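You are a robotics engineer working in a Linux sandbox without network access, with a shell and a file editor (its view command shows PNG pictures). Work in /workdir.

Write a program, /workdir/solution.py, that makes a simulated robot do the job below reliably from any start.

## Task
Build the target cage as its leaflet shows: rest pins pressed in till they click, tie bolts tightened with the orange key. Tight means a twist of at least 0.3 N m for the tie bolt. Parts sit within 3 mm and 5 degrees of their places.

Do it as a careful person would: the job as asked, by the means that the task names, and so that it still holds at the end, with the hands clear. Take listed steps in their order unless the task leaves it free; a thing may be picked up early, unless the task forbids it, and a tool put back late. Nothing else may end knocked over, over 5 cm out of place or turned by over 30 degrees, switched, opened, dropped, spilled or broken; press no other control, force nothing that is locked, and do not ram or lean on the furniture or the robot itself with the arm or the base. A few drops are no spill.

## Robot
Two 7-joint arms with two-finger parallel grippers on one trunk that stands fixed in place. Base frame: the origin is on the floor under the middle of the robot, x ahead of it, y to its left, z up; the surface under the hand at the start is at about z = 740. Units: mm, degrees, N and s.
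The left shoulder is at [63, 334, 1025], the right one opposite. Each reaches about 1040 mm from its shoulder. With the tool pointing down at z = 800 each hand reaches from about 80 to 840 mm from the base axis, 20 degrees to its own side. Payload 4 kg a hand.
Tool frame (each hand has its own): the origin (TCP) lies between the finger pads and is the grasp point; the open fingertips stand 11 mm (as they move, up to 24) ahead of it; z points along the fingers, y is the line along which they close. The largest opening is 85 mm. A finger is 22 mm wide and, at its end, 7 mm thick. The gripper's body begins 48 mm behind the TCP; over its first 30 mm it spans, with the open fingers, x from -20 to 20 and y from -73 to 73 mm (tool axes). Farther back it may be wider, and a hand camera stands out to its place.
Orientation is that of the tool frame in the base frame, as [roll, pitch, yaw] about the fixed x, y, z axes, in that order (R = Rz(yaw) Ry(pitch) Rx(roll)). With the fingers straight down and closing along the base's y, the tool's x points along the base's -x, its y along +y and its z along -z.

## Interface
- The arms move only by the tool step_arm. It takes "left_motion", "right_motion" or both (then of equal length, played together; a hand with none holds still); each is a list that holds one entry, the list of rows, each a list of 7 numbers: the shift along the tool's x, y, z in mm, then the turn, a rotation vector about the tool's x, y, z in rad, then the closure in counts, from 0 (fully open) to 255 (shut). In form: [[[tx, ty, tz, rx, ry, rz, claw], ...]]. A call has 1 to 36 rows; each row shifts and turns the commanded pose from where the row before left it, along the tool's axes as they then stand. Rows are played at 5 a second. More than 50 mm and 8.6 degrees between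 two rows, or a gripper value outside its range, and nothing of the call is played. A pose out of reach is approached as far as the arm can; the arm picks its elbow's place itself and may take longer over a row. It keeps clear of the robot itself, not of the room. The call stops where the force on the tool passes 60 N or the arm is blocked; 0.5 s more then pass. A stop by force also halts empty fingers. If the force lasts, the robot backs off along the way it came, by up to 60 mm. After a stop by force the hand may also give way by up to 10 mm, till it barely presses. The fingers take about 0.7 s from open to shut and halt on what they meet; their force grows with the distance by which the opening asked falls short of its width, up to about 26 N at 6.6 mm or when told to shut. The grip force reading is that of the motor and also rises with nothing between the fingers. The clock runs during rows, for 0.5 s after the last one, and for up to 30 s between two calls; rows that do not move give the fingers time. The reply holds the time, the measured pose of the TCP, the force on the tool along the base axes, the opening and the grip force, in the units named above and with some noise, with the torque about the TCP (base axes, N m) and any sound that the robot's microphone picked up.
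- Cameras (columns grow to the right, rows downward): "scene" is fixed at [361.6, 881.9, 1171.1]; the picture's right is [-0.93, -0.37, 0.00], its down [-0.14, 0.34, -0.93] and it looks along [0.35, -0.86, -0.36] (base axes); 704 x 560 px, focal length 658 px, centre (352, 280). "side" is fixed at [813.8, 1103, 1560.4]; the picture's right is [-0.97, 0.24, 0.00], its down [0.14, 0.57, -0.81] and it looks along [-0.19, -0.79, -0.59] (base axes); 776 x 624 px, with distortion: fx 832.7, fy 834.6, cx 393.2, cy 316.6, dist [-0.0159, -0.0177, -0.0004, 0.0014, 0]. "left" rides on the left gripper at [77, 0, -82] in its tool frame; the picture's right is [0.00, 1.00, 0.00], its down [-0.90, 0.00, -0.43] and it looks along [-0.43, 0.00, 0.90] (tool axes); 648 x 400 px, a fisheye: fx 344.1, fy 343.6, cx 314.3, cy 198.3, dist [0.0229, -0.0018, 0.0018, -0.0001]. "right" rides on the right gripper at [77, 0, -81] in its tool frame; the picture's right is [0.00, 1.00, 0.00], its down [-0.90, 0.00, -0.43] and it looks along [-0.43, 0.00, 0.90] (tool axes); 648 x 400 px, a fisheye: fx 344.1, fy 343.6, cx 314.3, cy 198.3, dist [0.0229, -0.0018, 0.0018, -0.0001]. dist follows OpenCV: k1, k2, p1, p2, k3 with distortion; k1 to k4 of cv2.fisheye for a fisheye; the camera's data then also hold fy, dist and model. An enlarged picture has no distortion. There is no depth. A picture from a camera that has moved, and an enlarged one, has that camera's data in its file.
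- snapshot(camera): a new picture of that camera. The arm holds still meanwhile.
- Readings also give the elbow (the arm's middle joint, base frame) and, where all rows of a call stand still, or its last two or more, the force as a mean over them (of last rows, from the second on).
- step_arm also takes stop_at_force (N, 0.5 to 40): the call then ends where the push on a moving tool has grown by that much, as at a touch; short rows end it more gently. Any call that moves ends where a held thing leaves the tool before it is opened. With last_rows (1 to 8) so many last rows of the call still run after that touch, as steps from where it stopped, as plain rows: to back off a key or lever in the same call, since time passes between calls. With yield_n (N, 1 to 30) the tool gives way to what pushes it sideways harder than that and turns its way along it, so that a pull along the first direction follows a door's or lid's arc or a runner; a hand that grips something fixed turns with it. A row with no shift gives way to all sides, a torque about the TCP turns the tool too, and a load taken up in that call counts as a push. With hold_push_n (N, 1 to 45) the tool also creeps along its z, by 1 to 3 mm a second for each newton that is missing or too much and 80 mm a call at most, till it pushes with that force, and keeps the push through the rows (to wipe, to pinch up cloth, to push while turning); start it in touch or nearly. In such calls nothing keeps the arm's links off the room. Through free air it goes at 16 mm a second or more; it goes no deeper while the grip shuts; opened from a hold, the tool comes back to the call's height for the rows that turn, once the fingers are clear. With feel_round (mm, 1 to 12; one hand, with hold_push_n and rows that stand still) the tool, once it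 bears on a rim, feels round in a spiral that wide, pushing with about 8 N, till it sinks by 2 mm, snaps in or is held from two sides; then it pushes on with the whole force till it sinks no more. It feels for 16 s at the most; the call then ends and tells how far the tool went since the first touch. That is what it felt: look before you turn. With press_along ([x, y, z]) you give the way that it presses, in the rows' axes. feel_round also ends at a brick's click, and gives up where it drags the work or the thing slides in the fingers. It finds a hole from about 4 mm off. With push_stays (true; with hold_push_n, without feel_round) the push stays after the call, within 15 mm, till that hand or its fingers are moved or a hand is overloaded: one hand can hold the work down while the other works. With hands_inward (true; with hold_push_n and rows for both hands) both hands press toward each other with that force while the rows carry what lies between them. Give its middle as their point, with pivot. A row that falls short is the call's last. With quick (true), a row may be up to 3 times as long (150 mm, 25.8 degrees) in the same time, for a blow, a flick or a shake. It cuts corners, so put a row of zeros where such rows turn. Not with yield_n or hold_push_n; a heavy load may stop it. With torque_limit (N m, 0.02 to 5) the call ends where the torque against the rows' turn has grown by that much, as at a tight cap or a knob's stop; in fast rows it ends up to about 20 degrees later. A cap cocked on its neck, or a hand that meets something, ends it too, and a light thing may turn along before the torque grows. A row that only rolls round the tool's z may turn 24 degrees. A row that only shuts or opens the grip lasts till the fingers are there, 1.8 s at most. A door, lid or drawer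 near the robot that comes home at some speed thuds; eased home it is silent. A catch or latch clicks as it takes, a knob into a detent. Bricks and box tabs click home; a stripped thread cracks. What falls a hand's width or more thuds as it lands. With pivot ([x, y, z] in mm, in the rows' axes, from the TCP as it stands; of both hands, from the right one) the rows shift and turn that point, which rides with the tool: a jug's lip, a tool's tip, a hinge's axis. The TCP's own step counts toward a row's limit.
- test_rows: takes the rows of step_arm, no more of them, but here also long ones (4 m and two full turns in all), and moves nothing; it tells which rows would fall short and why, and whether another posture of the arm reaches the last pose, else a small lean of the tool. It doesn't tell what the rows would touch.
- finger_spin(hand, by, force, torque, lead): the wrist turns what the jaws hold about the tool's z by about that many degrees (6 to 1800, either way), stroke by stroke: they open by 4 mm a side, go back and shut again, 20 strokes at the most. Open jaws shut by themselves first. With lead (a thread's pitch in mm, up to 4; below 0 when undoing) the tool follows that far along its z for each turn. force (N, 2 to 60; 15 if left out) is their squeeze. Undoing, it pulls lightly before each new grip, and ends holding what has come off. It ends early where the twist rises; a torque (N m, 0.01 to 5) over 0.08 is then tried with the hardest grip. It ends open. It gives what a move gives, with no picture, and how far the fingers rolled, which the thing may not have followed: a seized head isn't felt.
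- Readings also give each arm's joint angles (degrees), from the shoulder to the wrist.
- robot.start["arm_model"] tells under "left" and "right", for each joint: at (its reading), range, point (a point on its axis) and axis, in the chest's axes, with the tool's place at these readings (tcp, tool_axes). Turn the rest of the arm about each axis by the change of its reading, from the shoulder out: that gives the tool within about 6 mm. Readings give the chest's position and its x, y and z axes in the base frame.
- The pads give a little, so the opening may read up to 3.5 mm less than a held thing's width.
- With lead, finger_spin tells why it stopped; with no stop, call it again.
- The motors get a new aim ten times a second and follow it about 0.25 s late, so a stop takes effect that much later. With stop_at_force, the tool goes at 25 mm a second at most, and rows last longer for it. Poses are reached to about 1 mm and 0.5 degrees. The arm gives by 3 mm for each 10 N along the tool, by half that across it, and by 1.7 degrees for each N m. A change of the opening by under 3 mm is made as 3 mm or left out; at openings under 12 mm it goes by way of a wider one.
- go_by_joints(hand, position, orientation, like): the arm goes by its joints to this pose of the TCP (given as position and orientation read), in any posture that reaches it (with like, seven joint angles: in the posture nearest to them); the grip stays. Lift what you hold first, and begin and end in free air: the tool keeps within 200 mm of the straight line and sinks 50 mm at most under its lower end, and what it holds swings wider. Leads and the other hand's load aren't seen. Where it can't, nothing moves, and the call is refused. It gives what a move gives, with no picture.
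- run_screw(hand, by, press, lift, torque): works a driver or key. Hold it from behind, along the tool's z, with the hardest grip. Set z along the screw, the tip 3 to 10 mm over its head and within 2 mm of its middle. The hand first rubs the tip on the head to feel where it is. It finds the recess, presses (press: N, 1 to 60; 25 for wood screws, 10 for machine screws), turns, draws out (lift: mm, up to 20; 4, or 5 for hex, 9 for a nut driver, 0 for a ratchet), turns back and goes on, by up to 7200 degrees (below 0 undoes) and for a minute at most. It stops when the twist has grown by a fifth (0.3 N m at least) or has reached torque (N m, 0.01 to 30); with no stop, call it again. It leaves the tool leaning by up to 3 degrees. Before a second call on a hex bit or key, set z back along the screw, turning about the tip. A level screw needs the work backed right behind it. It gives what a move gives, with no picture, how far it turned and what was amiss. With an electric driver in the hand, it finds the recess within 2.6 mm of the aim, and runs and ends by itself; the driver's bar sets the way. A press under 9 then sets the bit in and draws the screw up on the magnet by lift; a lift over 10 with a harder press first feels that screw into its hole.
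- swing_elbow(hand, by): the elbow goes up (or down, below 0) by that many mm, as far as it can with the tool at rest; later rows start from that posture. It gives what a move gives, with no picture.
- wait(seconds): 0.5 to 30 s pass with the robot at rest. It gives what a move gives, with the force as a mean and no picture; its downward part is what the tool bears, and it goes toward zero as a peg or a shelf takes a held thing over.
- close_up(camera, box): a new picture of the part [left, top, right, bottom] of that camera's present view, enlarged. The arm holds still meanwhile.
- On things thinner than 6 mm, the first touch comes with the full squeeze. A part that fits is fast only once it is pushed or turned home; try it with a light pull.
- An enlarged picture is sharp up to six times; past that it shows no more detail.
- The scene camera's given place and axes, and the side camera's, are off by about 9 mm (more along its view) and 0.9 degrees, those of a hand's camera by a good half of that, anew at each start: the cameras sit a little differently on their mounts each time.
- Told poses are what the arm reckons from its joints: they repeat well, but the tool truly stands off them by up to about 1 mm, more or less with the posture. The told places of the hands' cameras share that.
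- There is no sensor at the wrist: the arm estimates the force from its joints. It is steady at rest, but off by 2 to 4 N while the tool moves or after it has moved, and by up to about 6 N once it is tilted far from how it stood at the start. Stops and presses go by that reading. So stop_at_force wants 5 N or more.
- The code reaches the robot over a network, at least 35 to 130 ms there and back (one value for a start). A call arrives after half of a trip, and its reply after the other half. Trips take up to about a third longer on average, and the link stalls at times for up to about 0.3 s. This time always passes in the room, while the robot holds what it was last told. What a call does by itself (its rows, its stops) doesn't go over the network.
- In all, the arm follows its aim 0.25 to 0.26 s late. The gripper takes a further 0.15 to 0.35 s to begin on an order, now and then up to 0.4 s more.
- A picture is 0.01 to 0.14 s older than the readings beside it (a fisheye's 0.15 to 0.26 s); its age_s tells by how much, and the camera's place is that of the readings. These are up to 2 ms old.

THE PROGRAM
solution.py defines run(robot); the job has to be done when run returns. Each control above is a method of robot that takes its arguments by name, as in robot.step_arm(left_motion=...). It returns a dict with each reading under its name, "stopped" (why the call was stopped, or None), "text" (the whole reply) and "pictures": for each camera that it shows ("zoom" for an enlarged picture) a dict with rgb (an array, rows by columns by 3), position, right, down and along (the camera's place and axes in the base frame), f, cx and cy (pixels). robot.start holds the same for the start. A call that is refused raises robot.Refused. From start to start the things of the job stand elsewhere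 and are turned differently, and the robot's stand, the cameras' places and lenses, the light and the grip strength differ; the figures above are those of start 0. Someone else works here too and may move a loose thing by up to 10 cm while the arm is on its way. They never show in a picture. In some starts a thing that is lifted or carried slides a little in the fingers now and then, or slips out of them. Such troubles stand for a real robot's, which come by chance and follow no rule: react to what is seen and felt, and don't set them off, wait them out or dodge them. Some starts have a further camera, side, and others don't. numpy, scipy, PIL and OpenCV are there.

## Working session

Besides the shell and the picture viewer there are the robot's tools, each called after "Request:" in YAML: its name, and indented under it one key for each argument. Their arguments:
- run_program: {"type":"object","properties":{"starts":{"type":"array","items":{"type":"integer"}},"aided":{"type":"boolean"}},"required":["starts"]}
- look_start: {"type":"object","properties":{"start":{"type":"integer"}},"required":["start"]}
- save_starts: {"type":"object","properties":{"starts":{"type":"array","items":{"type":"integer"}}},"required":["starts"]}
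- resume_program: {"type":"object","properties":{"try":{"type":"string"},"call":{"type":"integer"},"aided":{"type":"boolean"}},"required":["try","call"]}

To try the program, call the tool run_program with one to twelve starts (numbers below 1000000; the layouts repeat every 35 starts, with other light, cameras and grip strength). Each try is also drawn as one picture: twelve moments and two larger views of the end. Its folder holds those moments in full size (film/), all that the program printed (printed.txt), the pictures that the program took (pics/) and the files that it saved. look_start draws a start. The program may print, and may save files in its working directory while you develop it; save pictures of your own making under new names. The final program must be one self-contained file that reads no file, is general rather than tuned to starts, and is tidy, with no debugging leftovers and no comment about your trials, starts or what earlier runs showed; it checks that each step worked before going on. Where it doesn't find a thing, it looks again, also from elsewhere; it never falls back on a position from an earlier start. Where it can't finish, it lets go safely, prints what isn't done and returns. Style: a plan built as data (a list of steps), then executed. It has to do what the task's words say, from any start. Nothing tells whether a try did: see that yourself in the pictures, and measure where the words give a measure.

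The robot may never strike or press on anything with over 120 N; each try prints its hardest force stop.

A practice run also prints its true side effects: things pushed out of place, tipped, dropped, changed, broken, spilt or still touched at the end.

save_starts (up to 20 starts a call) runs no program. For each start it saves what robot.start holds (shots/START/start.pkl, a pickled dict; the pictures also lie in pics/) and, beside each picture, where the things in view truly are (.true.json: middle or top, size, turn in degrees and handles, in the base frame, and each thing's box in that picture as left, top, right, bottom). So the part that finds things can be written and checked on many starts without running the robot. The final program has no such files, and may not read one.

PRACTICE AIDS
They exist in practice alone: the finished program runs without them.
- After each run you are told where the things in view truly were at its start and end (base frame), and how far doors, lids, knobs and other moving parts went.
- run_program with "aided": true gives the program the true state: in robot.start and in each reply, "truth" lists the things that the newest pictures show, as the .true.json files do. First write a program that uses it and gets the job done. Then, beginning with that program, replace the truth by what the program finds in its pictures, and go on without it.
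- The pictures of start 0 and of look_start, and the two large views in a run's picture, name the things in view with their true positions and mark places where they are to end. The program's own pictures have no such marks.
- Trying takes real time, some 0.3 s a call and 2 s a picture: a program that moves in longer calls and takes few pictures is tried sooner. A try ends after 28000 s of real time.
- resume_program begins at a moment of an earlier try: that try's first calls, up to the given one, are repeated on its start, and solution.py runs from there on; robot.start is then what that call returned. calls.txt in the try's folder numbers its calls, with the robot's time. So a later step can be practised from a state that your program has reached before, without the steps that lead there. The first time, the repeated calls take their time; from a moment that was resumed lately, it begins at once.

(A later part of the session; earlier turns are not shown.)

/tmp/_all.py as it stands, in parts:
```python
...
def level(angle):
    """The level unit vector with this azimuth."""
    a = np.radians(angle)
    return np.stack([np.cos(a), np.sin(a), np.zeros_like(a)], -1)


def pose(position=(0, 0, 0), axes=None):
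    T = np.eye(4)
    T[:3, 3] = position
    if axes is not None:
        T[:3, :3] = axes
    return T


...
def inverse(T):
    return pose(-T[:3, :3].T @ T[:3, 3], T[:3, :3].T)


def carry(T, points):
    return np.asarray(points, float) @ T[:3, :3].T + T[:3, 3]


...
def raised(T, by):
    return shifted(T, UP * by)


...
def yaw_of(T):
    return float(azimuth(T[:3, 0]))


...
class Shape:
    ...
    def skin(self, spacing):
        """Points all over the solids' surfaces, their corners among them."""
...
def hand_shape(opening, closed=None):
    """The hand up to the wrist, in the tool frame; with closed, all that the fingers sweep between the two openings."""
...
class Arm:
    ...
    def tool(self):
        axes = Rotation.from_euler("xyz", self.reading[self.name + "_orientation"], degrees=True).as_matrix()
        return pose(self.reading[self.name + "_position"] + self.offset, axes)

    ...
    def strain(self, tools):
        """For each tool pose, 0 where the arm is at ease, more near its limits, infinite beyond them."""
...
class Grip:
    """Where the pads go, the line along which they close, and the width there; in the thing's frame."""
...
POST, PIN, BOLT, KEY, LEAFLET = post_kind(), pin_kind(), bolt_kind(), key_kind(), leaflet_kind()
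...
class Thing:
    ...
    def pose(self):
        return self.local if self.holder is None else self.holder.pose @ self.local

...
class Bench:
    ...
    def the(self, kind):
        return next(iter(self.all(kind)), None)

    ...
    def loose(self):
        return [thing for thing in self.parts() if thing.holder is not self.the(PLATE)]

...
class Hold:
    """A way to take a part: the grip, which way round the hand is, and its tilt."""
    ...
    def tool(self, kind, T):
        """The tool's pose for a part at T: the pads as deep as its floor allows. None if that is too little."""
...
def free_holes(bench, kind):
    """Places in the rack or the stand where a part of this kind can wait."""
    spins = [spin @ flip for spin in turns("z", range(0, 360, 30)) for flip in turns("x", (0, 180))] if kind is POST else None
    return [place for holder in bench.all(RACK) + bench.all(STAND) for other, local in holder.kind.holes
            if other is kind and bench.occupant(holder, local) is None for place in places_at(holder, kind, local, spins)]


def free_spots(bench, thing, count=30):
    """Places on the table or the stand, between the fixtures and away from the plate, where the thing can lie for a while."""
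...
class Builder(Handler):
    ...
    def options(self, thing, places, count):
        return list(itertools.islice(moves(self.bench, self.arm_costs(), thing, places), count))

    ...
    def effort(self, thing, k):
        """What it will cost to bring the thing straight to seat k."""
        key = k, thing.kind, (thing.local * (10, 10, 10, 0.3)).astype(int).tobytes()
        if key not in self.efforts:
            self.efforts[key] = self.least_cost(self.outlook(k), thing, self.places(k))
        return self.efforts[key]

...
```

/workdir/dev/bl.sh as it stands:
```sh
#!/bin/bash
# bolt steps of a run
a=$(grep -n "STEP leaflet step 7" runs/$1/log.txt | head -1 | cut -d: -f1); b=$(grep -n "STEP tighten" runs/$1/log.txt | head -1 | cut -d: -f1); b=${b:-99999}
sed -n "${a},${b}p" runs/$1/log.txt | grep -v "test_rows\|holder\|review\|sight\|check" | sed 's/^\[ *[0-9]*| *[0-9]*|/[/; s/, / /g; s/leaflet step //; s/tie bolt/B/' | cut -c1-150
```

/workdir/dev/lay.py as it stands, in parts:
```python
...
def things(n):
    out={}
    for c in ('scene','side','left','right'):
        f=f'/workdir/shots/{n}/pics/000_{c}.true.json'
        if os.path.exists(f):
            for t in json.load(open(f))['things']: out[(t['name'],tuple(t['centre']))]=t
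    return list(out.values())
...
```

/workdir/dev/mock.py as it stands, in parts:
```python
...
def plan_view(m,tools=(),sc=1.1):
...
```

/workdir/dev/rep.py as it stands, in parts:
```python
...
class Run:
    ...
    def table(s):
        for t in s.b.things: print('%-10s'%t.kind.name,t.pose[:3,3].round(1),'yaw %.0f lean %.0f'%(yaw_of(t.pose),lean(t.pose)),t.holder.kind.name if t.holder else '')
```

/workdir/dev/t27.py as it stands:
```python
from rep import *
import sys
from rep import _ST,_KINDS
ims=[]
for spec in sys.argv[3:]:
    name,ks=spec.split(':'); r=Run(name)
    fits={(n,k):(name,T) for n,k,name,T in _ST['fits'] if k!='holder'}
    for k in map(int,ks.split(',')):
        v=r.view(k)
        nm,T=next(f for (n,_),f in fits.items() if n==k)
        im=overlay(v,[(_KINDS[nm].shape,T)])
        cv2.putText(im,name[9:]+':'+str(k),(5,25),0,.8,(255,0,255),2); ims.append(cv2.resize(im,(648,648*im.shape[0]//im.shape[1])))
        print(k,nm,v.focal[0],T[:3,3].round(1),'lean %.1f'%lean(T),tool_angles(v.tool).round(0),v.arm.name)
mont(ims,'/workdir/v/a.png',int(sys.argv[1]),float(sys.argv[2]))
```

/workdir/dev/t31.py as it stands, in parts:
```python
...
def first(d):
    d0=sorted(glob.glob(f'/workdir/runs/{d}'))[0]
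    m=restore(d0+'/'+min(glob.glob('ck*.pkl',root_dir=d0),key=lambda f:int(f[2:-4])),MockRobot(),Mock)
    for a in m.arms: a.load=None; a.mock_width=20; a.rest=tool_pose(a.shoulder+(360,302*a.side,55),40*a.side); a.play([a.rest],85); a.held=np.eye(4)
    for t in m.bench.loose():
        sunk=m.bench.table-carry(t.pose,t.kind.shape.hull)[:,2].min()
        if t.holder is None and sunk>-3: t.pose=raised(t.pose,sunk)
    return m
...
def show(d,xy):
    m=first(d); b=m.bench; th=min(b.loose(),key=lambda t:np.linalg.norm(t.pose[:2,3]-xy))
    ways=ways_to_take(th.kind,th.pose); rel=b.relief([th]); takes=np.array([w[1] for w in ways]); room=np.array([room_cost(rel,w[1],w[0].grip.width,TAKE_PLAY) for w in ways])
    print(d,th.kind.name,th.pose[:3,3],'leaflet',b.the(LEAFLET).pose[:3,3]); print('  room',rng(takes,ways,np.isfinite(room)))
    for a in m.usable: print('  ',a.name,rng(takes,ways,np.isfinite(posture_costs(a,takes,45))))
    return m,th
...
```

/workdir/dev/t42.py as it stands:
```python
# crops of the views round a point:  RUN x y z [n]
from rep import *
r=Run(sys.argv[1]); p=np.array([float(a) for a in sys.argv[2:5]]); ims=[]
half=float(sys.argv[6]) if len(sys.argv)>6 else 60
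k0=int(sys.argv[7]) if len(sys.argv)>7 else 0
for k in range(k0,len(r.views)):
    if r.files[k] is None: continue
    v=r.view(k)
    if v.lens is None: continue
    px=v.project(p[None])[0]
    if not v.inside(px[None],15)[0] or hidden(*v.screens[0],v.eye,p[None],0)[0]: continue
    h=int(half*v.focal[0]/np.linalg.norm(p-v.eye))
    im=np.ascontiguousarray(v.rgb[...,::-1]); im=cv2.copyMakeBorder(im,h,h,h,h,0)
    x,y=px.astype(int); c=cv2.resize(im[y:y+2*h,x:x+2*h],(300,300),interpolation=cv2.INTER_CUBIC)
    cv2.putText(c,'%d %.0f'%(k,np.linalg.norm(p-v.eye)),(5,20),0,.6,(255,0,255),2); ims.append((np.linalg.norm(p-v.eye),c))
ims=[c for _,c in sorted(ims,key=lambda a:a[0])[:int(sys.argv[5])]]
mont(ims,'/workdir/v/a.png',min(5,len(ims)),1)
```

```bash
cd /workdir; cat dev/mock.py dev/mk.sh dev/t30.py dev/t31.py; grep -n "TROUBLE\|review" runs/023_start69/log.txt | head -8 | cut -c1-170; cd dev; python -c "
from rep import *
r=Run('023_start69'); r.table(); print([a.name for a in r.L.usable])
for t in lay.things(34): print(t['name'],t['centre'],t['yaw'],t['tilt'])"
```

```text
"""Planner mock: no vision, no physics."""
from rep import *
import rep,sys,time
class MockRobot:
    class Refused(Exception): pass
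def _play(self,poses,opening=None,**k):
    self.asked_opening=self.asked_opening if opening is None else opening
    self.aim=poses[-1]; R=self.reading=dict(self.reading)
    R[self.name+'_position']=self.aim[:3,3]-self.offset; R[self.name+'_orientation']=Rotation.from_matrix(self.aim[:3,:3]).as_euler('xyz',degrees=True)
    R[self.name+'_joint angles']=[0,22,0,83,0,85,-self.side*wrap(tool_angles(self.aim)[0]-azimuth(self.aim[:3,3]-self.shoulder))]
    R[self.name+'_grip_width']=self.asked_opening if self.asked_opening else self.mock_width; R['stopped']=None
    return True
Arm.play=_play; Arm.can_follow=lambda s,p:True; Arm.swing_to=lambda s,g:s.play([g]); Arm.look=lambda s,p=None:None
class Mock(Fitter):
    def study(s,arm,points,holder,without): return [None],np.eye(4) if holder is None else holder.pose
    def grasp(s,move):
        arm,thing=move.arm,move.thing
        s.go(arm,hover_over(thing.kind,thing.pose,move.take),move.opening); arm.mock_width=move.hold.grip.width
        arm.play([move.take],SHUT); arm.load,arm.held=thing,move.hold.held(thing.pose,move.take); s.focus=thing.pose[:3,3]
        s.note=f'{thing.kind.name} {arm.name[0]} {thing.pose[:2,3].round()} lean {off_plumb(thing.pose):.0f} tilt {move.hold.tilt:.0f} w {move.hold.grip.width:.0f}+{move.opening-move.hold.grip.width:.0f} cost {move.cost:.1f}'
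        return True
    def lower(s,arm,tool,entry,clicks): arm.play([tool]); return True
    def inspect(s,arm,thing,local):
        thing.seated=thing.holder is s.bench.the(PLATE); s.n+=1
        if s.loud>1 or (s.loud and not thing.seated): print('   ',s.note,'->',thing.holder.kind.name if thing.holder else 'table',thing.pose[:2,3].round())
        s.costs.append(float(s.note.split()[-1]))
    def turn_key(s,arm,bolt):
        top=bolt.pose[:3,3]; tool=tool_pose((0,0,0),azimuth(top-arm.shoulder)); s.go(arm,shifted(tool,top+UP*14-carry(tool@arm.held,KEY_TIP))); bolt.tight=True
        if s.loud>1: print('    tight',arm.name,key_strains(arm,top[None]))
    def slide_cage(s,goals):
        a=s.bench.the(PLATE).pose; Fitter.slide_cage(s,goals); d=(twist_between(a,s.bench.the(PLATE).pose)[[0,1,5]]*(1,1,57.3)).round().astype(int); s.slides.append(d.tolist())
        if s.loud: print('    slide',d,s.note)
rep.check_fixture=lambda *a:True
def mock(d,name='bench.pkl',loud=1,draw=None):
    d=sorted(glob.glob(f'/workdir/runs/{d}'))[0]
    if name=='first': name=min(glob.glob('ck*.pkl',root_dir=d),key=lambda f:int(f[2:-4]))
    m=restore(d+'/'+name,MockRobot(),Mock); m.loud,m.n,m.slides,m.costs,m.bad_takes=loud,0,[],[],[]; rep.DEBUG=None
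    for a in m.arms: a.load=None; a.mock_width=20; a.rest=tool_pose(a.shoulder+(360,302*a.side,55),40*a.side); a.play([a.rest],85); a.held=np.eye(4)
    for t in m.bench.loose():
        sunk=m.bench.table-carry(t.pose,t.kind.shape.hull)[:,2].min()
        if t.holder is None and sunk>-3: t.pose=raised(t.pose,sunk)
    plan=make_plan(m); t=time.process_time(); res='ok'; slow=0
    try:
        while step:=next((s for s in plan if not s.is_done()),None):
            if not step.moves_left: raise Trouble('loops')
            step.moves_left-=1; t1=time.process_time(); step.advance(); slow=max(slow,time.process_time()-t1)
    except Trouble as e: res=f'FAIL {step.title}: {e}'
    print(os.path.basename(d),res,'moves',m.n,'slides',m.slides,'worst %.1f'%max(m.costs,default=0),'cpu %.0f slowest %.0f'%(time.process_time()-t,slow),flush=True)
    return m
def plan_view(m,tools=(),sc=1.1):
    b=m.bench; c=m.home[:3,3]; im=np.full((int(560*sc),int(860*sc),3),255,np.uint8)
    px=lambda P:np.c_[(430-(P[:,1]-c[1]-50))*sc,(260-(P[:,0]-c[0]))*sc].astype(np.int32)
    cv2.polylines(im,[cv2.convexHull(px(np.vstack(b.ground)))],True,(200,255,200),1)
    for t in sorted(b.things,key=lambda t:t.pose[2,3]):
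        for k in t.kind.shape.corners: cv2.polylines(im,[cv2.convexHull(px(carry(t.pose,k)))],True,(0,0,0) if t.kind.grips else (160,160,160),1)
    for T,w in tools:
        for k in hand_shape(round(w)).corners: cv2.polylines(im,[cv2.convexHull(px(carry(T,k)))],True,(0,0,255),1)
    return im
if __name__=='__main__':
    ims=[plan_view(mock(d,'first',loud=int(sys.argv[1])),sc=0.75) for d in sys.argv[2:]]
    mont(ims,'/workdir/v/a.png',3,.7)
#!/bin/bash
cd /workdir/dev; L=${1:-1}; shift
A=("$@"); [ ${#A[@]} = 0 ] && A=(019_start{42,24,3,1} 018_start0 020_start{2,5,6,9,12,15,17,18,20,28,33})
n=${#A[@]}; h=$(((n+1)/2))
(python3 mock.py $L "${A[@]:0:h}" > /tmp/m1 2>&1 & python3 mock.py $L "${A[@]:h}" > /tmp/m2 2>&1; wait); cat /tmp/m1 /tmp/m2 | grep -v "^    slide\|^    key"
from mock import *
ims=[]
for d in sys.argv[1:]:
    m=mock(d,'first',loud=0); b=m.bench; k=next(k for k in range(19) if not m.is_seated(k)); kind=m.seats[k][0]
    ims.append(plan_view(m,sc=.75))
    d0=sorted(glob.glob(f'/workdir/runs/{d}'))[0]
    m0=restore(d0+'/'+min(glob.glob('ck*.pkl',root_dir=d0),key=lambda f:int(f[2:-4])),MockRobot(),Mock); ims.append(plan_view(m0,sc=.75))
    for th in [t for t in b.loose() if t.kind is kind]:
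        ways=list(ways_to_take(kind,th.pose)); rel=b.relief([th])
        print(' ',th.pose[:3,3].round(),'lean %.0f'%off_plumb(th.pose),len(ways),'effort',m.effort(th,k),'now',m.least_cost(b,th,m.places(k)))
        takes=np.array([w[1] for w in ways]); room=np.array([room_cost(rel,w[1],w[0].grip.width,TAKE_PLAY) for w in ways])
        for arm in m.usable:
            pc=posture_costs(arm,takes,45); ok=np.isfinite(pc+room)
            print('    ',arm.name,'posture',np.isfinite(pc).sum(),'room',np.isfinite(room).sum(),'both',ok.sum(),sorted({(round(tool_angles(takes[k])[0]),int(ways[k][0].tilt)) for k in np.flatnonzero(ok)})[:8])
mont(ims,'/workdir/v/a.png',4,.6)
from mock import *
def first(d):
    d0=sorted(glob.glob(f'/workdir/runs/{d}'))[0]
    m=restore(d0+'/'+min(glob.glob('ck*.pkl',root_dir=d0),key=lambda f:int(f[2:-4])),MockRobot(),Mock)
    for a in m.arms: a.load=None; a.mock_width=20; a.rest=tool_pose(a.shoulder+(360,302*a.side,55),40*a.side); a.play([a.rest],85); a.held=np.eye(4)
    for t in m.bench.loose():
        sunk=m.bench.table-carry(t.pose,t.kind.shape.hull)[:,2].min()
        if t.holder is None and sunk>-3: t.pose=raised(t.pose,sunk)
    return m
def rng(takes,ways,ok):
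    d={}
    for k in np.flatnonzero(ok): d.setdefault(round(tool_angles(takes[k])[0]),set()).add(int(ways[k][0].tilt))
    return {h:(min(t),max(t)) for h,t in sorted(d.items())}
def show(d,xy):
    m=first(d); b=m.bench; th=min(b.loose(),key=lambda t:np.linalg.norm(t.pose[:2,3]-xy))
    ways=ways_to_take(th.kind,th.pose); rel=b.relief([th]); takes=np.array([w[1] for w in ways]); room=np.array([room_cost(rel,w[1],w[0].grip.width,TAKE_PLAY) for w in ways])
    print(d,th.kind.name,th.pose[:3,3],'leaflet',b.the(LEAFLET).pose[:3,3]); print('  room',rng(takes,ways,np.isfinite(room)))
    for a in m.usable: print('  ',a.name,rng(takes,ways,np.isfinite(posture_costs(a,takes,45))))
    return m,th
if __name__=='__main__':
    show('019_start1',(832,260)); show('018_start0',(886,371))
    for d,xy in (('019_start42',(475,-97)),('019_start24',(627,2)),('020_start2',(577,28)),('020_start20',(592,-104))):
        m,th=show(d,xy); print('  effort',m.effort(th,13),m.effort(th,14)); sp=free_spots(m.bench,th); print('  spots',len(sp),len(m.options(th,sp,600)),sorted({round(m.effort(Thing(th.kind,p[1]),14),1) for p in sp})[:6])
5:[ 122|  15|t72|c49|v14] review 10 False {}
9:[ 181|  21|t102|c62|v18] TROUBLE the short bar is not where it was
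12:[ 225|  24|t135|c79|v22] review 4 False {}
137:[ 774|  44|t481|c357|v93] TROUBLE there is no way to bring a post to its seat
138:[ 794|  45|t498|c370|v97] review 4 False {}
140:[ 795|  47|t498|c370|v97] TROUBLE there is no way to bring a post to its seat
141:[ 819|  49|t517|c383|v101] review 4 False {}
143:[ 820|  50|t517|c383|v101] TROUBLE there is no way to bring a post to its seat
plate      [ 561.3 -470.1  753.8] yaw -132 lean 0 
rack       [ 356.3 -576.6  769.5] yaw -34 lean 0 
leaflet    [ 657.6 -538.2  739.5] yaw -136 lean 0 
post stand [ 681.3 -292.4  753.5] yaw -45 lean 0 
tray       [812.4 -99.8 739.5] yaw -45 lean 0 
key        [ 356.1 -576.7  829. ] yaw 56 lean 0 rack
rest pin   [ 573.3 -480.7  786.8] yaw 3 lean 0 plate
rest pin   [ 529.8 -487.5  786.8] yaw 18 lean 0 plate
rest pin   [ 575.  -436.7  786.8] yaw -12 lean 0 plate
tie bolt   [ 405.1 -647.7  884.5] yaw -31 lean 0 rack
tie bolt   [ 440.7 -594.3  884.5] yaw -37 lean 0 rack
tie bolt   [ 455.2 -681.2  884.5] yaw -46 lean 0 rack
tie bolt   [ 491.  -627.8  884.5] yaw -36 lean 0 rack
long bar   [ 588.2 -494.   806.8] yaw 48 lean 0 plate
long bar   [ 534.4 -446.1  806.8] yaw 48 lean 0 plate
short bar  [ 641.9 -249.9  761.3] yaw -30 lean 0 
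post       [ 641.4 -434.2  776.3] yaw -12 lean 0 plate
post       [ 641.4 -434.2  837.3] yaw -132 lean 180 plate
post       [ 587.6 -386.4  837.3] yaw 108 lean 0 plate
post       [ 535.1 -553.8  776.3] yaw -12 lean 0 plate
post       [ 587.6 -386.4  776.3] yaw -12 lean 0 plate
post       [ 535.1 -553.8  837.3] yaw 108 lean 0 plate
post       [ 481.3 -505.9  776.3] yaw 108 lean 0 plate
post       [ 888.8 -413.3  769.1] yaw 154 lean 0 
short bar  [ 536.6 -376.1  748.9] yaw 46 lean 0 
['right']
cage base plate [561.0, -470.0, 747.0] -131.0 0
hexagon post [717.0, -218.0, 770.0] -44.0 0
hexagon post [663.0, -179.0, 770.0] 60.0 0
hexagon post [537.0, -269.0, 751.0] -53.0 90
hexagon post [622.0, -140.0, 770.0] 66.0 0
hexagon post [714.0, -425.0, 770.0] 94.0 0
hexagon post [520.0, -193.0, 770.0] -72.0 0
hexagon post [754.0, -398.0, 770.0] 113.0 0
hexagon post [889.0, -413.0, 770.0] 33.0 0
long cage bar [421.0, -294.0, 748.0] 32.0 0
short cage bar [444.0, -441.0, 748.0] -135.0 0
long cage bar [444.0, -368.0, 748.0] -137.0 0
short cage bar [542.0, -346.0, 748.0] -134.0 0
tie bolt [442.0, -595.0, 814.0] -124.0 0
tie bolt [406.0, -648.0, 814.0] -124.0 0
tie bolt [492.0, -628.0, 814.0] -124.0 0
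```

```bash
cd /workdir/dev; python -c "
from t31 import *
m,th=show('023_start69',(889,-413))
print(m.effort(th,3),m.effort(th,13), len(m.options(th,free_holes(m.bench,POST),50)), len(m.options(th,free_spots(m.bench,th),50)))
cv2.imwrite('../v/b.png',plan_view(m))
"; python t42.py 023_start69 889 -413 770 4 130;  cd ../v; python -c "
import cv2,numpy as np
a=cv2.imread('a.png');b=cv2.imread('b.png'); b=cv2.copyMakeBorder(b,0,0,0,a.shape[1]-b.shape[1],0); cv2.imwrite('a.png',np.vstack([a,b]))"; cat /tmp/o1 | cut -c1-200
```

```text
023_start69 post [ 888.78 -413.3   769.35] leaflet [ 657.4  -539.66  739.51]
  room {-176: (20, 65), -146: (25, 65), -116: (30, 65), -86: (30, 65), 4: (-35, -20), 34: (-35, -10), 64: (-35, -10), 94: (-35, -20)}
   right {-146: (-35, -30), -56: (40, 65), -26: (25, 65), 4: (25, 65), 34: (30, 65)}
20.0 20.0 0 0
```

View /workdir/v/a.png

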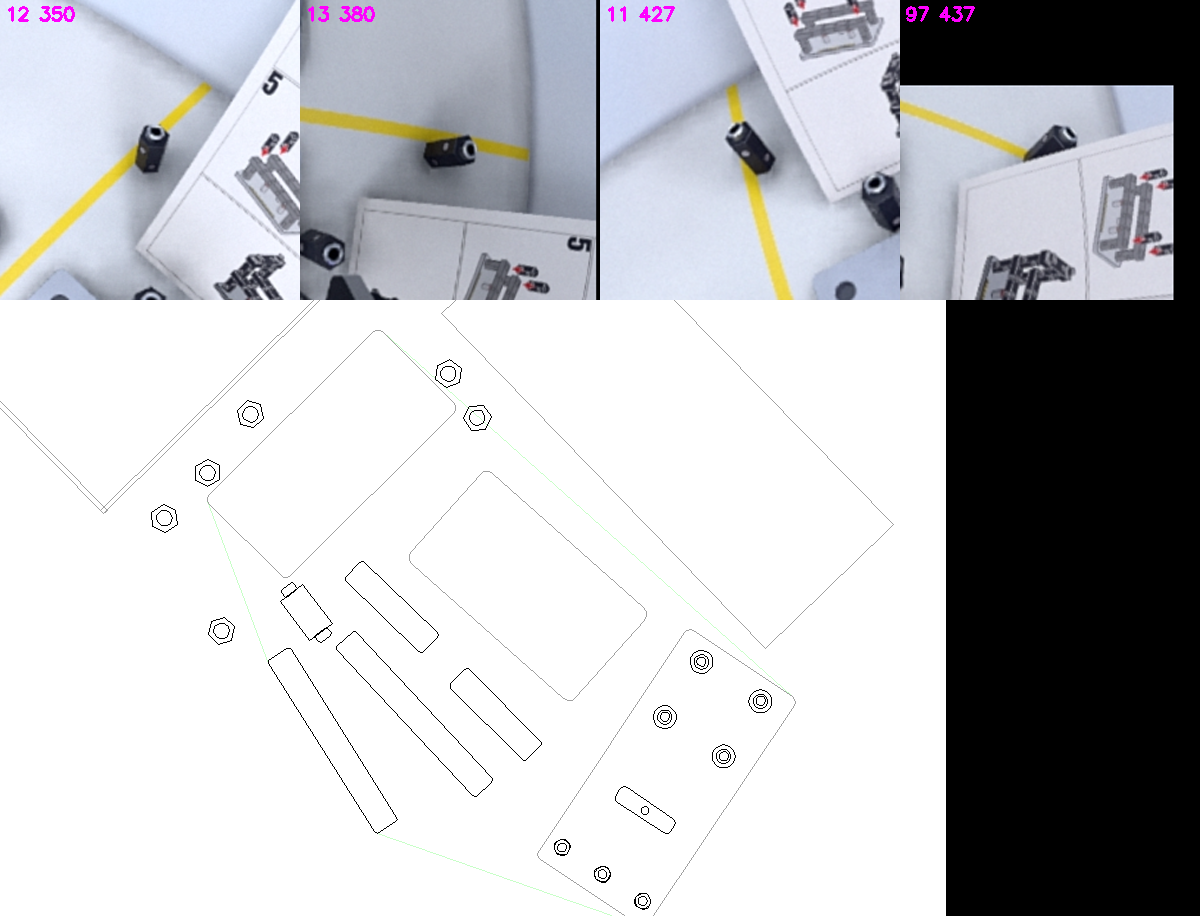

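```bash
cd /workdir/dev; cat > t44.py <<'E'
from t31 import *
m=first('023_start69'); b=m.bench; th=min(b.loose(),key=lambda t:np.linalg.norm(t.pose[:2,3]-(889,-413))); arm=m.usable[0]
Lf=b.the(LEAFLET).pose; print(carry(inverse(Lf),th.pose[:3,3]))
def clear(tool,w):
    P=carry(inverse(Lf)@tool,hand_shape(round(w+6),round(w)).skin(3.0)); pl=LEAFLET.shape.solids[0]
    return (P@pl[:,:3].T+pl[:,3]).max(1).min()
for nm,z,w,hr in (('spigot',26,13.9,3.2),('body',10,22,None),('bodytop',19,22,2)):
  print(nm)
  for hd in range(-70,-40,5):
    out=[]
    for tilt in (35,45,55,65,75):
        h=Hold(Grip((0,0,z),level(hd-90.-yaw_of(th.pose)),w,headroom=hr),90,tilt); T=h.tool(POST,th.pose)
        out.append('%5.1f/%4.1f'%(clear(T,w),arm.strain(np.array([T,raised(T,45)])).max()) if T is not None else '   -   ')
    print('  ',hd,*out)
E
python t44.py; cat /tmp/o1 | cut -c1-200
```

```text
[-254.05   70.46   29.84]
spigot
   -70    -       -       -       -       -   
   -65    -       -       -       -       -   
   -60    -       -       -       -       -   
   -55    -       -       -       -       -   
   -50    -       -       -       -       -   
   -45    -       -       -       -       -   
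body
   -70   2.1/ inf   4.7/ inf   7.2/ inf   9.5/ inf  11.2/ inf
   -65  -0.7/ inf   2.0/ inf   4.4/ inf   6.1/ inf   7.5/ inf
   -60  -2.7/ inf  -0.3/ inf   1.5/ 0.9   3.1/ 0.9   3.9/ 1.0
   -55  -5.1/ inf  -2.8/ 0.7  -1.4/ 0.5   0.1/ 0.5  -0.1/ 0.6
   -50  -6.7/ 0.9  -5.1/ 0.4  -3.6/ 0.2  -2.9/ 0.3  -3.8/ 0.2
   -45  -8.9/ 0.6  -7.5/ 0.2  -6.1/ 0.1  -6.1/ 0.0  -7.5/ 0.0
bodytop
   -70    -       -       -       -       -   
   -65    -       -       -       -       -   
   -60    -       -       -       -       -   
   -55    -       -       -       -       -   
   -50    -       -       -       -       -   
   -45    -       -       -       -       -   
```

```bash
cd /workdir; dev/bl.sh 023_start38 | grep -v "STEP\|seat" | head -12;  dev/bl.sh 023_start36 | grep -v "STEP\|seat" | head -22; cd dev; python t27.py 3 .7 023_start38:125 023_start36:198,203 ; cat /tmp/o1 | cut -c1-200
```

```text
[t659|c494|v124] take B left 25.0 0.97 91 [-0.28 0.01 0.2 0.1 0.33 0.12] | err [0.9 -0.2 2.3] -83.0 0
[t664|c497|v124] grip 11.6 [-1.03 0.19 0.5]
[t670|c501|v125] load B 0.44 32 [0.47 0.99 0.37 -0.05 1.58 -0.02] | err [3.8 -2.0 4.6] -40.0 1
[t688|c506|v126] push 2.73 [0.0 0.0 0.0 0.0] [-2.6 -1.7 5.6] 
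[t689|c507|v126] push 2.73 [0.0 0.0 -0.02 -0.1] [-3.9 -1.3 9.1] 
[t690|c508|v126] lower 127.5 2.73 2.73 [1.48 0.47] [-0.5 -2.6 -0.3] 
[t693|c513|v128] inspect B 0.77 79 [0.31 0.24 0.43 0.24 0.05 -0.09] | err [0.3 -0.5 1.8] -39.0 0
[t696|c517|v129] take B left 35.0 0.94 88 [0.29 0.06 0.31 0.26 0.55 0.09] | err [0.5 0.3 2.4] -83.0 0
[t701|c520|v129] grip 11.6 [0.35 0.54 0.66]
[t707|c524|v130] load B 0.82 44 [1.17 0.31 0.48 0.02 0.04 0.01] | err [1.7 -0.9 2.4] -54.0 0
[t719|c528|v131] lower 127.5 0.8 0.8 [0.18 0.3] [3.0 0.5 2.3] 
[t722|c533|v133] inspect B 0.66 70 [0.04 -0.06 0.31 0.43 0.75 0.16] | err [0.3 -0.6 1.7] -55.0 0
[t957|c730|v197] take B left 35.0 0.97 91 [-1.1 1.08 0.24 0.04 0.19 0.0] | err [-1.3 -0.3 -3.0] -90.0 0
[t962|c733|v197] grip 12.9 [0.25 1.06 -0.15]
[t968|c737|v198] load B 0.88 45 [1.23 0.01 0.66 0.01 -0.35 0.01] | err [-0.9 -0.2 -2.9] -43.0 0
[t980|c741|v199] lower 127.5 -0.31 -0.31 [0.03 -0.42] [-1.4 0.8 1.2] 
[t985|c746|v201] inspect B 0.84 83 [0.21 -0.12 -0.01 -0.41 -0.08 0.06] | err [-1.7 -1.4 -2.6] -44.0 0
[t994|c752|v202] take B right 25.0 0.96 90 [-1.27 1.17 0.26 -0.22 0.55 0.07] | err [-1.9 -1.0 -2.9] -90.0 0
[t999|c755|v202] grip 11.6 [-0.09 0.93 2.16]
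[t1003|c759|v203] load B 0.79 49 [2.92 -0.58 -0.67 -0.07 0.57 -0.03] | err [1.1 0.3 -1.3] -74.0 1
[t1011|c763|v204] push 118.85 [2.3 -0.1 0.02 -0.41] [0.6 -0.9 2.2] 
[t1012|c764|v204] lower 127.5 119.35 119.05 [-0.37 0.49] [1.65 -0.13 1.79] 
[t1015|c767|v205] load B 0.77 43 [-0.24 0.34 -0.19 0.04 1.45 0.01] | err [2.2 0.6 -1.8] -75.0 1
[t1019|c770|v206] lower 127.5 128.13 128.13 [-0.68 0.32] [0.6 0.7 0.7] 
[t1021|c773|v207] load B 0.77 42 [-2.66 0.17 4.7 -0.08 -5.86 -0.04] | err [-5.5 -1.7 -6.5] -75.0 3
[t1024|c776|v209] load B 0.78 43 [0.05 -0.03 -0.05 -0.03 0.02 -0.01] | err [-4.6 -1.3 -7.3] -75.0 3
[t1039|c781|v210] push -3.17 [0.9 1.3 0.0 0.0] [0.3 0.2 0.5] 
[t1040|c782|v210] push -6.37 [-0.6 -1.7 0.08 0.02] [0.9 -0.4 -0.5] 
[t1041|c783|v210] lower 127.5 122.83 -7.47 [0.28 0.58] [-0.4 0.0 -0.6] 
[t1049|c786|v211] load B 0.31 34 [-0.25 -0.02 -0.22 0.02 0.41 0.01]
[t1065|c790|v212] lower 127.5 -3.9 -3.9 [1.7 0.7] [1.0 -0.5 -0.2] 
[t1069|c795|v214] inspect B 0.09 19 [0.06 0.02 0.01 -0.02 0.01 0.03]
[t1069|c795|v214] TROUBLE the B is not where it was put
[t1081|c808|v218] GIVE UP dev stop
125 tie bolt 1471.0 [ 722.1  144.3 1032.1] lean 1.4 [-10.  25.   0.] left
198 tie bolt 1468.0 [ 750.6   93.3 1028.6] lean 0.5 [-15.  35.   0.] left
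203 tie bolt 1487.6 [ 752.2  -65.8 1030.2] lean 0.8 [15. 25. -0.] right
```

View /workdir/v/a.png

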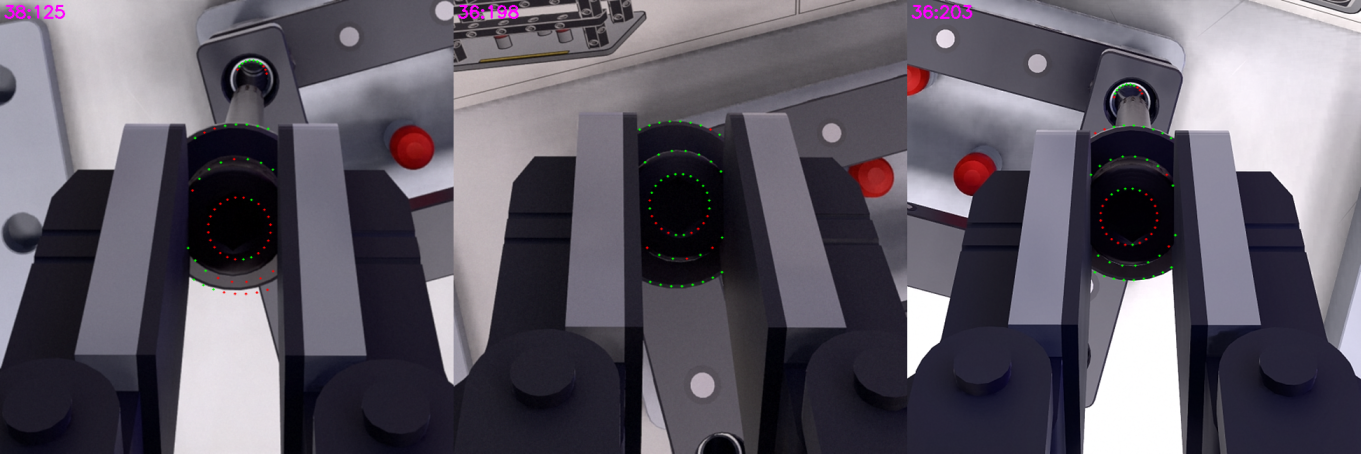

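```bash
cd /workdir; grep -h " screw " runs/023_start{35,68,44,38}/log.txt | sed 's/.*screw //' | sed 's/t: .*//' | sed 's/[0-9]\+/N/g' | cut -c1-420 | sort | uniq -c | sort -rn | head; cat dev/scr.sh; dev/scr.sh 023_start35 | cut -c1-150 | head -70; cat /tmp/o1 | cut -c1-220
```

```text
     62 
#!/bin/bash
# tightening part of a log, compact
python3 - "$@" <<'P'
import sys,re
run=sys.argv[1]; a=float(sys.argv[2]) if len(sys.argv)>2 else 0; b=float(sys.argv[3]) if len(sys.argv)>3 else 1e9
on=False; rolls=[]
for l in open(f'/workdir/runs/{run}/log.txt'):
    m=re.match(r'\[ *\d+\| *\d+\|t(\d+)\|c(\d+)\|v(-?\d+)\] (.*)',l)
    if not m: continue
    t,c,v,s=m.groups()
    on=on or 'STEP tighten' in s
    if not on or not a<=int(t)<=b or 'test_rows' in s or s=='CK' or s.startswith('idle') or s.startswith('  ! run_screw'): continue
    if s.startswith('roll'):
        p=s.replace('[',' ').replace(']',' ').replace(',',' ').split(); rolls.append(f'{p[1]}/{p[2]}'); last=s; continue
    if rolls: print('   rolls',' '.join(rolls),'|',last[:90]); rolls=[]
    if s.startswith('screw'):
        d=dict(x.split(': ',1) for x in s[6:].split(' | ') if ': ' in x); h='left' if float(d['left_finger_force'])>5 else 'right'
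        s='screw '+' '.join(d.get(k,'') for k in ('turned','stopped',h+'_position',h+'_orientation',h+'_force',h+'_grip_width',h+'_finger_force'))+' j '+d[h+'_joint angles']
    print(f't{t} c{c} v{v}',s.replace(', ',' ')[:210])
P
t795 c592 v153 STEP tighten the tie bolt at -80 36
t795 c593 v153 slide left long bar (0 0 0) 15.0 0.02 [-105.95 56.34 0.0 0.0 0.0 0.0]
t799 c596 v154 take long bar left 15.0 1.0 218 [0.4 0.06 -0.14 -0.0 -0.0 0.22] | err [-0.6 0.4 -0.4] -93.0 0
t804 c599 v154 grip 23.9 [-0.09 0.51 0.07]
t811 c601 v154 slid [6.51 -3.47 -0.42] None [4.85 -3.24 0.07 -0.34 -0.36 -0.21]
t815 c608 v157 holder plate 0.81 1350 1657 [-0.1 0.08 0.07] -92.78 0.03 | err [0.0 -0.7 -0.2] -93.0 0
t815 c608 v157 STEP tighten the tie bolt at -80 36
t819 c612 v158 take key left 0.0 1.0 122 [-0.05 0.21 0.63 0.15 -0.0 -0.01]
t824 c615 v158 grip 15.7 [-0.06 0.06 -0.07]
t826 c616 v158 STEP tighten the tie bolt at -80 36
t830 c619 v159 load key 0.86 93 [0.1 -0.06 0.07 -0.05 -0.18 -0.08]
t830 c620 v160 holder plate 0.85 1182 1431 [-0.1 -0.56 0.23] -92.96 0.05 | err [-0.1 -1.2 -0.1] -93.0 0
t830 c620 v160 bolt 0.4 46 [-0.19 0.71 0.04] tip [0.05 0.02 90.86] 0.09
t896 c624 v160 screw 0.0 the bit has found no recess [625.2 217.9 981.7] [-179.4 0.6 117.8] [0.8 0.3 0.2] 15.7 37.3 j [39.8 54.2 76.2 62.8 -53.0 96.0 
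t898 c625 v160 STEP tighten the tie bolt at -80 36
t903 c628 v161 load key 0.88 98 [0.08 -0.2 -0.06 -0.04 -0.09 0.01]
t903 c629 v162 holder plate 0.85 1203 1455 [-0.13 -0.03 0.19] -92.95 0.03 | err [-0.2 -1.3 -0.1] -93.0 0
t903 c629 v162 bolt 0.43 49 [-0.04 0.72 0.03] tip [-0.01 -0.13 90.8] 0.19
t964 c633 v162 screw 461.0  [620.5 222.8 980.6] [-179.6 -0.1 -152.3] [-1.1 -1.9 -0.5] 15.7 36.9 j [15.4 38.5 9.9 63.5 -6.6 78.4 146.0]
t965 c634 v162 STEP tighten the tie bolt at -80 36
t971 c637 v163 load key 0.86 93 [0.08 0.05 -0.07 0.02 0.01 0.03]
t971 c638 v164 holder plate 0.85 1207 1477 [-0.11 0.09 0.28] -92.99 0.04 | err [-0.3 -1.2 -0.0] -93.0 0
t971 c638 v164 bolt 0.51 51 [0.03 0.51 0.04] tip [0.09 -0.1 90.72] 0.17
t1020 c642 v164 screw 510.0 the twist has grown [620.9 221.6 973.0] [-179.8 -0.2 -3.4] [-1.3 0.5 0.2] 16.0 36.7 j [25.4 40.4 29.7 64.9 -19.0 79.1 5.1]
   rolls 0.07/0.0 0.29/0.0 0.73/0.0 | roll 0.73 0.0 [-2.3, -1.0, -0.5] [-0.0, 0.3] 12.9  
t1027 c648 v164 STEP tighten the tie bolt at 80 36
t1029 c651 v165 load key 0.79 86 [0.0 -0.01 0.08 -0.01 -0.08 -0.14]
t1029 c652 v166 holder plate 0.84 1421 1882 [0.15 0.34 0.05] -92.92 0.02 | err [-0.2 -0.8 -0.2] -93.0 0
t1029 c652 v166 bolt 0.34 42 [-0.18 0.59 0.05] tip [-0.03 -0.1 90.81] 0.25
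t1096 c656 v166 screw 441.0  [611.8 62.8 980.9] [-179.9 0.1 -175.2] [-1.4 0.7 -1.0] 15.7 36.7 j [25.7 45.4 -0.1 50.1 -0.1 84.4 149.5]
t1098 c657 v166 STEP tighten the tie bolt at 80 36
t1104 c660 v167 load key 0.76 95 [0.03 -0.11 0.06 0.07 -0.11 0.04]
t1104 c661 v168 holder plate 0.83 1395 1852 [0.1 0.11 0.07] -92.97 0.03 | err [-0.1 0.3 -0.2] -93.0 0
t1104 c661 v168 bolt 0.36 44 [-0.15 0.39 0.04] tip [-0.17 -0.31 90.87] 0.35
t1157 c665 v168 screw 535.0 the twist has grown [612.3 62.1 972.9] [-179.6 -0.3 -62.2] [-2.5 1.0 -0.6] 16.0 36.2 j [30.9 45.3 12.5 52.0 -8.8 82.9 41.2
   rolls 0.06/0.0 0.27/0.0 0.67/0.0 | roll 0.67 0.0 [-0.9, 0.0, -2.5] [0.0, 1.1] 48.3  
t1163 c671 v168 STEP tighten the tie bolt at -80 -36
t1166 c674 v169 load key 0.88 101 [0.03 0.05 -0.22 -0.05 0.19 -0.2]
t1166 c675 v170 holder plate 0.87 1054 1177 [-0.83 -0.67 0.28] -93.55 0.04 | err [0.1 -0.4 -0.0] -94.0 0
t1166 c675 v170 bolt 0.4 49 [0.13 0.35 0.01] tip [0.14 -0.19 90.65] 0.17
t1230 c679 v170 screw 654.0  [548.6 225.2 980.4] [-179.9 0.1 -147.9] [-2.0 1.0 0.1] 15.7 36.6 j [14.5 28.6 4.1 80.7 -2.1 70.5 137.7]
t1231 c680 v170 STEP tighten the tie bolt at -80 -36
t1237 c683 v171 load key 0.92 98 [0.14 0.15 -0.28 0.03 0.02 -0.1]
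t1237 c684 v172 holder plate 0.88 1040 1160 [-0.0 -0.1 0.26] -93.58 0.05 | err [0.1 -0.5 -0.0] -94.0 0
t1237 c684 v172 bolt 0.52 56 [0.17 0.35 0.03] tip [0.31 -0.09 90.37] 0.14
t1284 c688 v172 screw 459.0 the twist has grown [549.1 225.2 972.9] [179.7 -0.3 41.2] [-2.2 0.6 -1.1] 16.0 36.3 j [46.4 38.9 61.8 83.0 -34.5 78.1 -24.
   rolls 0.25/0.0 0.24/0.0 0.54/0.0 | roll 0.54 0.0 [-2.7, -0.1, -1.6] [0.0, 1.0] -17.7  
t1290 c694 v172 STEP tighten the tie bolt at 80 -36
t1293 c697 v173 load key 0.88 99 [0.07 -0.13 0.07 -0.09 0.2 -0.01]
t1293 c698 v174 holder plate 0.84 1378 1659 [-0.05 0.31 0.08] -93.71 0.06 | err [0.0 -0.2 -0.2] -94.0 0
t1293 c698 v174 bolt 0.36 46 [0.2 0.12 0.02] tip [0.69 -0.07 90.43] 0.13
t1357 c702 v174 screw 693.0  [539.2 65.6 980.0] [179.8 -0.5 161.2] [-1.0 0.9 -1.4] 15.7 36.7 j [25.3 36.0 -6.7 68.3 4.1 76.4 167.1]
t1358 c703 v174 STEP tighten the tie bolt at 80 -36
t1365 c706 v175 load key 0.91 96 [0.05 0.15 -0.11 -0.01 0.48 -0.01]
t1365 c707 v176 holder plate 0.84 1369 1649 [0.13 0.34 0.05] -93.7 0.05 | err [0.2 0.2 -0.2] -94.0 0
t1365 c707 v176 bolt 0.36 44 [0.28 0.1 0.0] tip [1.46 0.08 90.32] 0.56
t1430 c711 v176 screw 173.0 the twist has grown [539.1 65.8 973.0] [-179.8 -0.4 -32.3] [-0.3 1.3 -0.4] 16.0 36.7 j [52.1 39.7 45.0 71.9 -27.4 78.5 23.
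   rolls 0.11/0.0 0.44/0.0 0.6/0.0 | roll 0.6 0.0 [-4.1, -0.2, -1.4] [-0.0, 0.3] 31.1  
t1436 c717 v176 STEP put the key back
t1440 c719 v176   ! step_arm None stopped in row 14 (left hand): the arm was blocked; the commanded pose is now the measured one
t1440 c719 v176 TROUBLE the left arm did not get through: stopped in row 14 (left hand): the arm was blocked; the commanded pose is now the measured o
t1441 c721 v176   ! step_arm None stopped in row 6 (left hand): the force on the tool passed its limit at 64 N (the readings are from after the stop);
t1460 c732 v176 unwind left [11.5 39.8 30.9 47.8 -18.9 91.7 100.7] [658.59 341.96 1069.59]
t1484 c747 v180 tray 0.13 44 [612.19 573.49 740.13]
t1484 c747 v180 review 4 False {}
t1484 c747 v180 STEP put the key back
t1484 c747 v180 TROUBLE there is no way to bring the key to the rack
t1501 c760 v184 tray 0.2 61 [609.47 573.27 740.13]
t1501 c760 v184 review 4 False {}
t1501 c760 v184 STEP put the key back
```

```bash
cd /workdir; grep -h " screw " runs/023_start35/log.txt | grep "grown" | head -1 | cut -c1-1100; grep -h " screw " runs/02*/log.txt | grep "no more twist" | head -1 | tr '|' '\n' | grep -v "left_\|right_" | head; for s in 68 44; do dev/scr.sh 023_start$s | grep "screw\|rolls\|TROUBLE\|!" | cut -c1-200 | head -24; done; cat /tmp/o1 | cut -c1-220
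```

```text
[2042|  72|t1020|c642|v164] screw t: 1020.5 | left_position: [620.9, 221.6, 973.0] | left_orientation: [-179.8, -0.2, -3.4] | left_force: [-1.3, 0.5, 0.2] | left_torque: [0.02, -0.27, 0.03] | left_grip_width: 16.0 | left_finger_force: 36.7 | left_joint angles: [25.4, 40.4, 29.7, 64.9, -19.0, 79.1, 5.1] | left_elbow: [311.2, 217.9, 1343.0] | right_position: [422.9, -635.9, 1079.6] | right_orientation: [-179.9, -0.1, -40.0] | right_force: [0.2, 0.1, -0.3] | right_torque: [0.02, 0.0, 0.0] | right_grip_width: 85.1 | right_finger_force: 0.0 | right_joint angles: [0.2, 37.9, 80.7, 73.6, 142.2, -97.3, -147.6] | right_elbow: [323.0, -340.0, 1353.1] | chest position: [0.1, -0.0, 1024.9] | chest axes: [[1.0, 0.0, 0.0], [0.0, 1.0, 0.0], [0.0, 0.0, 1.0]] | turned: 510.0 | stopped: the twist has grown
t922 c619 v147 screw 683.0  [667.6 184.9 984.3] [179.9 0.1 -158.7] [-0.2 -1.6 -0.9] 16.0 38.8 j [9.8 48.1 -10.1 45.0 7.6 87.3 141.8]
t979 c628 v149 screw 373.0 the twist has grown [668.3 184.4 979.8] [179.8 -0.3 63.0] [-0.1 -2.1 -1.2] 16.0 38.9 j [26.5 49.7 36.9 47.1 -27.0 89.3 -63.4]
   rolls 0.11/0.0 0.08/0.0 0.77/0.0 | roll 0.77 0.0 [1.4, -3.0, -0.5] [0.0, 1.2] -56.2  
t1100 c680 v160 screw 673.0  [616.0 57.0 979.3] [180.0 -0.2 -167.9] [-1.0 -1.1 -0.4] 15.6 39.3 j [22.9 47.2 -8.3 47.3 5.9 85.9 139.0]
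t1154 c689 v162 screw 458.0 the twist has grown [616.5 56.9 972.8] [179.8 0.0 40.3] [0.1 0.0 0.5] 16.0 38.9 j [39.1 48.6 35.0 50.1 -25.7 87.0 -53.3]
   rolls -0.09/0.0 0.35/0.0 0.49/0.0 0.52/0.0 | roll 0.52 0.0 [-0.7, -0.7, 0.4] [-0.0, 1.1] -43.4  
t1166 c701 v164 TROUBLE the plate is not where it was
t805 c548 v138 screw 784.0  [642.3 -197.0 979.5] [-180.0 -0.8 28.4] [0.4 0.7 -1.7] 15.7 36.0 j [38.5 53.7 69.9 58.0 130.1 -94.0 -137.1]
t851 c557 v140 screw 357.0 the twist has grown [642.5 -197.6 972.8] [179.7 -0.5 150.9] [-0.5 0.9 0.0] 15.9 35.9 j [32.0 48.1 48.1 57.0 145.8 -87.4 -22.4]
   rolls 0.0/0.0 -0.03/0.0 0.51/0.0 | roll 0.51 0.0 [-2.3, 0.3, -0.9] [-0.0, 0.5] -30.3  
t927 c571 v142 screw 0.0 the bit has found no recess [615.4 -43.7 981.2] [-179.2 -1.8 -118.6] [-1.2 0.7 0.0] 15.7 36.2 j [40.9 51.1 38.8 44.3 152.6 -92.1 46.5]
t1002 c580 v144 screw 0.0 the bit has found no recess [613.2 -41.8 981.2] [-179.0 -1.9 -140.5] [-1.4 0.6 0.0] 15.7 35.5 j [45.6 55.1 57.6 44.0 137.6 -97.3 30.3]
t1077 c589 v146 screw 0.0 the bit has found no recess [611.4 -45.0 981.2] [-179.3 -1.6 -99.7] [-1.3 1.2 -1.2] 15.7 35.8 j [43.4 50.7 43.9 47.4 149.3 -91.1 67.7]
t1153 c598 v148 screw 0.0 the bit has found no recess [613.4 -46.9 981.2] [-179.1 -1.6 -97.2] [-1.2 0.3 -0.6] 15.7 36.2 j [42.4 50.1 41.0 47.5 151.6 -90.1 69.4]
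t1229 c607 v150 screw 0.0 the bit has found no recess [614.9 -42.9 980.7] [-179.3 -2.1 -141.2] [-0.8 0.7 -1.5] 15.7 35.7 j [45.1 55.7 58.6 42.9 136.4 -98.3 29.7]
t1304 c616 v152 screw 0.0 the bit has found no recess [614.4 -41.9 980.9] [-179.4 -1.8 -127.4] [-1.1 0.0 -1.5] 15.7 36.0 j [45.3 54.8 56.3 44.1 138.6 -96.6 43.0]
t1379 c625 v154 screw 0.0 the bit has found no recess [612.6 -42.4 980.7] [-179.2 -1.5 -130.0] [-0.7 -0.2 -2.2] 15.7 35.9 j [45.9 54.4 56.8 45.4 138.6 -95.9 41.0]
t1454 c634 v156 screw 0.0 the bit has found no recess [614.8 -43.2 980.6] [-179.2 -1.8 -129.3] [-1.3 2.1 -0.6] 15.7 36.0 j [45.4 54.8 56.9 44.3 138.3 -96.6 41.5]
t1529 c643 v158 screw 0.0 the bit has found no recess [611.5 -40.9 980.6] [-179.4 -1.6 -137.3] [-0.7 0.5 -0.4] 15.7 35.8 j [46.1 54.9 58.2 44.9 137.0 -96.9 33.9]
t1604 c652 v160 screw 0.0 the bit has found no recess [614.4 -42.4 980.5] [-179.2 -1.6 -129.8] [-1.0 -0.2 -1.6] 15.7 35.9 j [45.8 54.7 57.1 44.9 138.2 -96.2 41.1]
t1680 c661 v162 screw 0.0 the bit has found no recess [616.5 -44.2 980.3] [-179.2 -1.9 -148.5] [-0.9 0.1 -1.0] 15.7 36.1 j [45.1 56.0 59.4 43.0 135.5 -98.4 22.9]
t1755 c670 v164 screw 0.0 the bit has found no recess [614.6 -43.4 980.0] [-179.4 -1.6 -140.5] [-1.3 0.7 -1.6] 15.7 35.7 j [45.6 55.3 58.6 44.4 136.5 -97.2 31.0]
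t1829 c679 v166 screw 0.0 the bit has found no recess [612.9 -46.4 979.9] [-179.2 -1.8 -121.0] [-1.8 -0.1 -1.5] 15.7 36.0 j [43.6 52.1 47.5 45.9 146.2 -93.1 47.4]
t1904 c688 v168 screw 0.0 the bit has found no recess [615.7 -40.6 979.5] [-179.2 -2.4 -129.6] [-1.4 0.9 -0.2] 15.7 36.1 j [45.1 55.7 57.3 42.6 137.7 -97.8 40.6]
t1980 c697 v170 screw 0.0 the bit has found no recess [614.0 -46.8 979.7] [-179.2 -1.8 -120.5] [-1.8 0.8 -1.4] 15.7 35.7 j [43.6 52.3 47.7 45.7 146.0 -93.3 48.0]
t2055 c706 v172 screw 0.0 the bit has found no recess [612.3 -45.2 979.4] [-179.3 -1.7 -115.8] [-2.1 1.4 -2.2] 15.7 35.8 j [43.0 51.3 44.0 46.4 148.9 -91.9 51.5]
```

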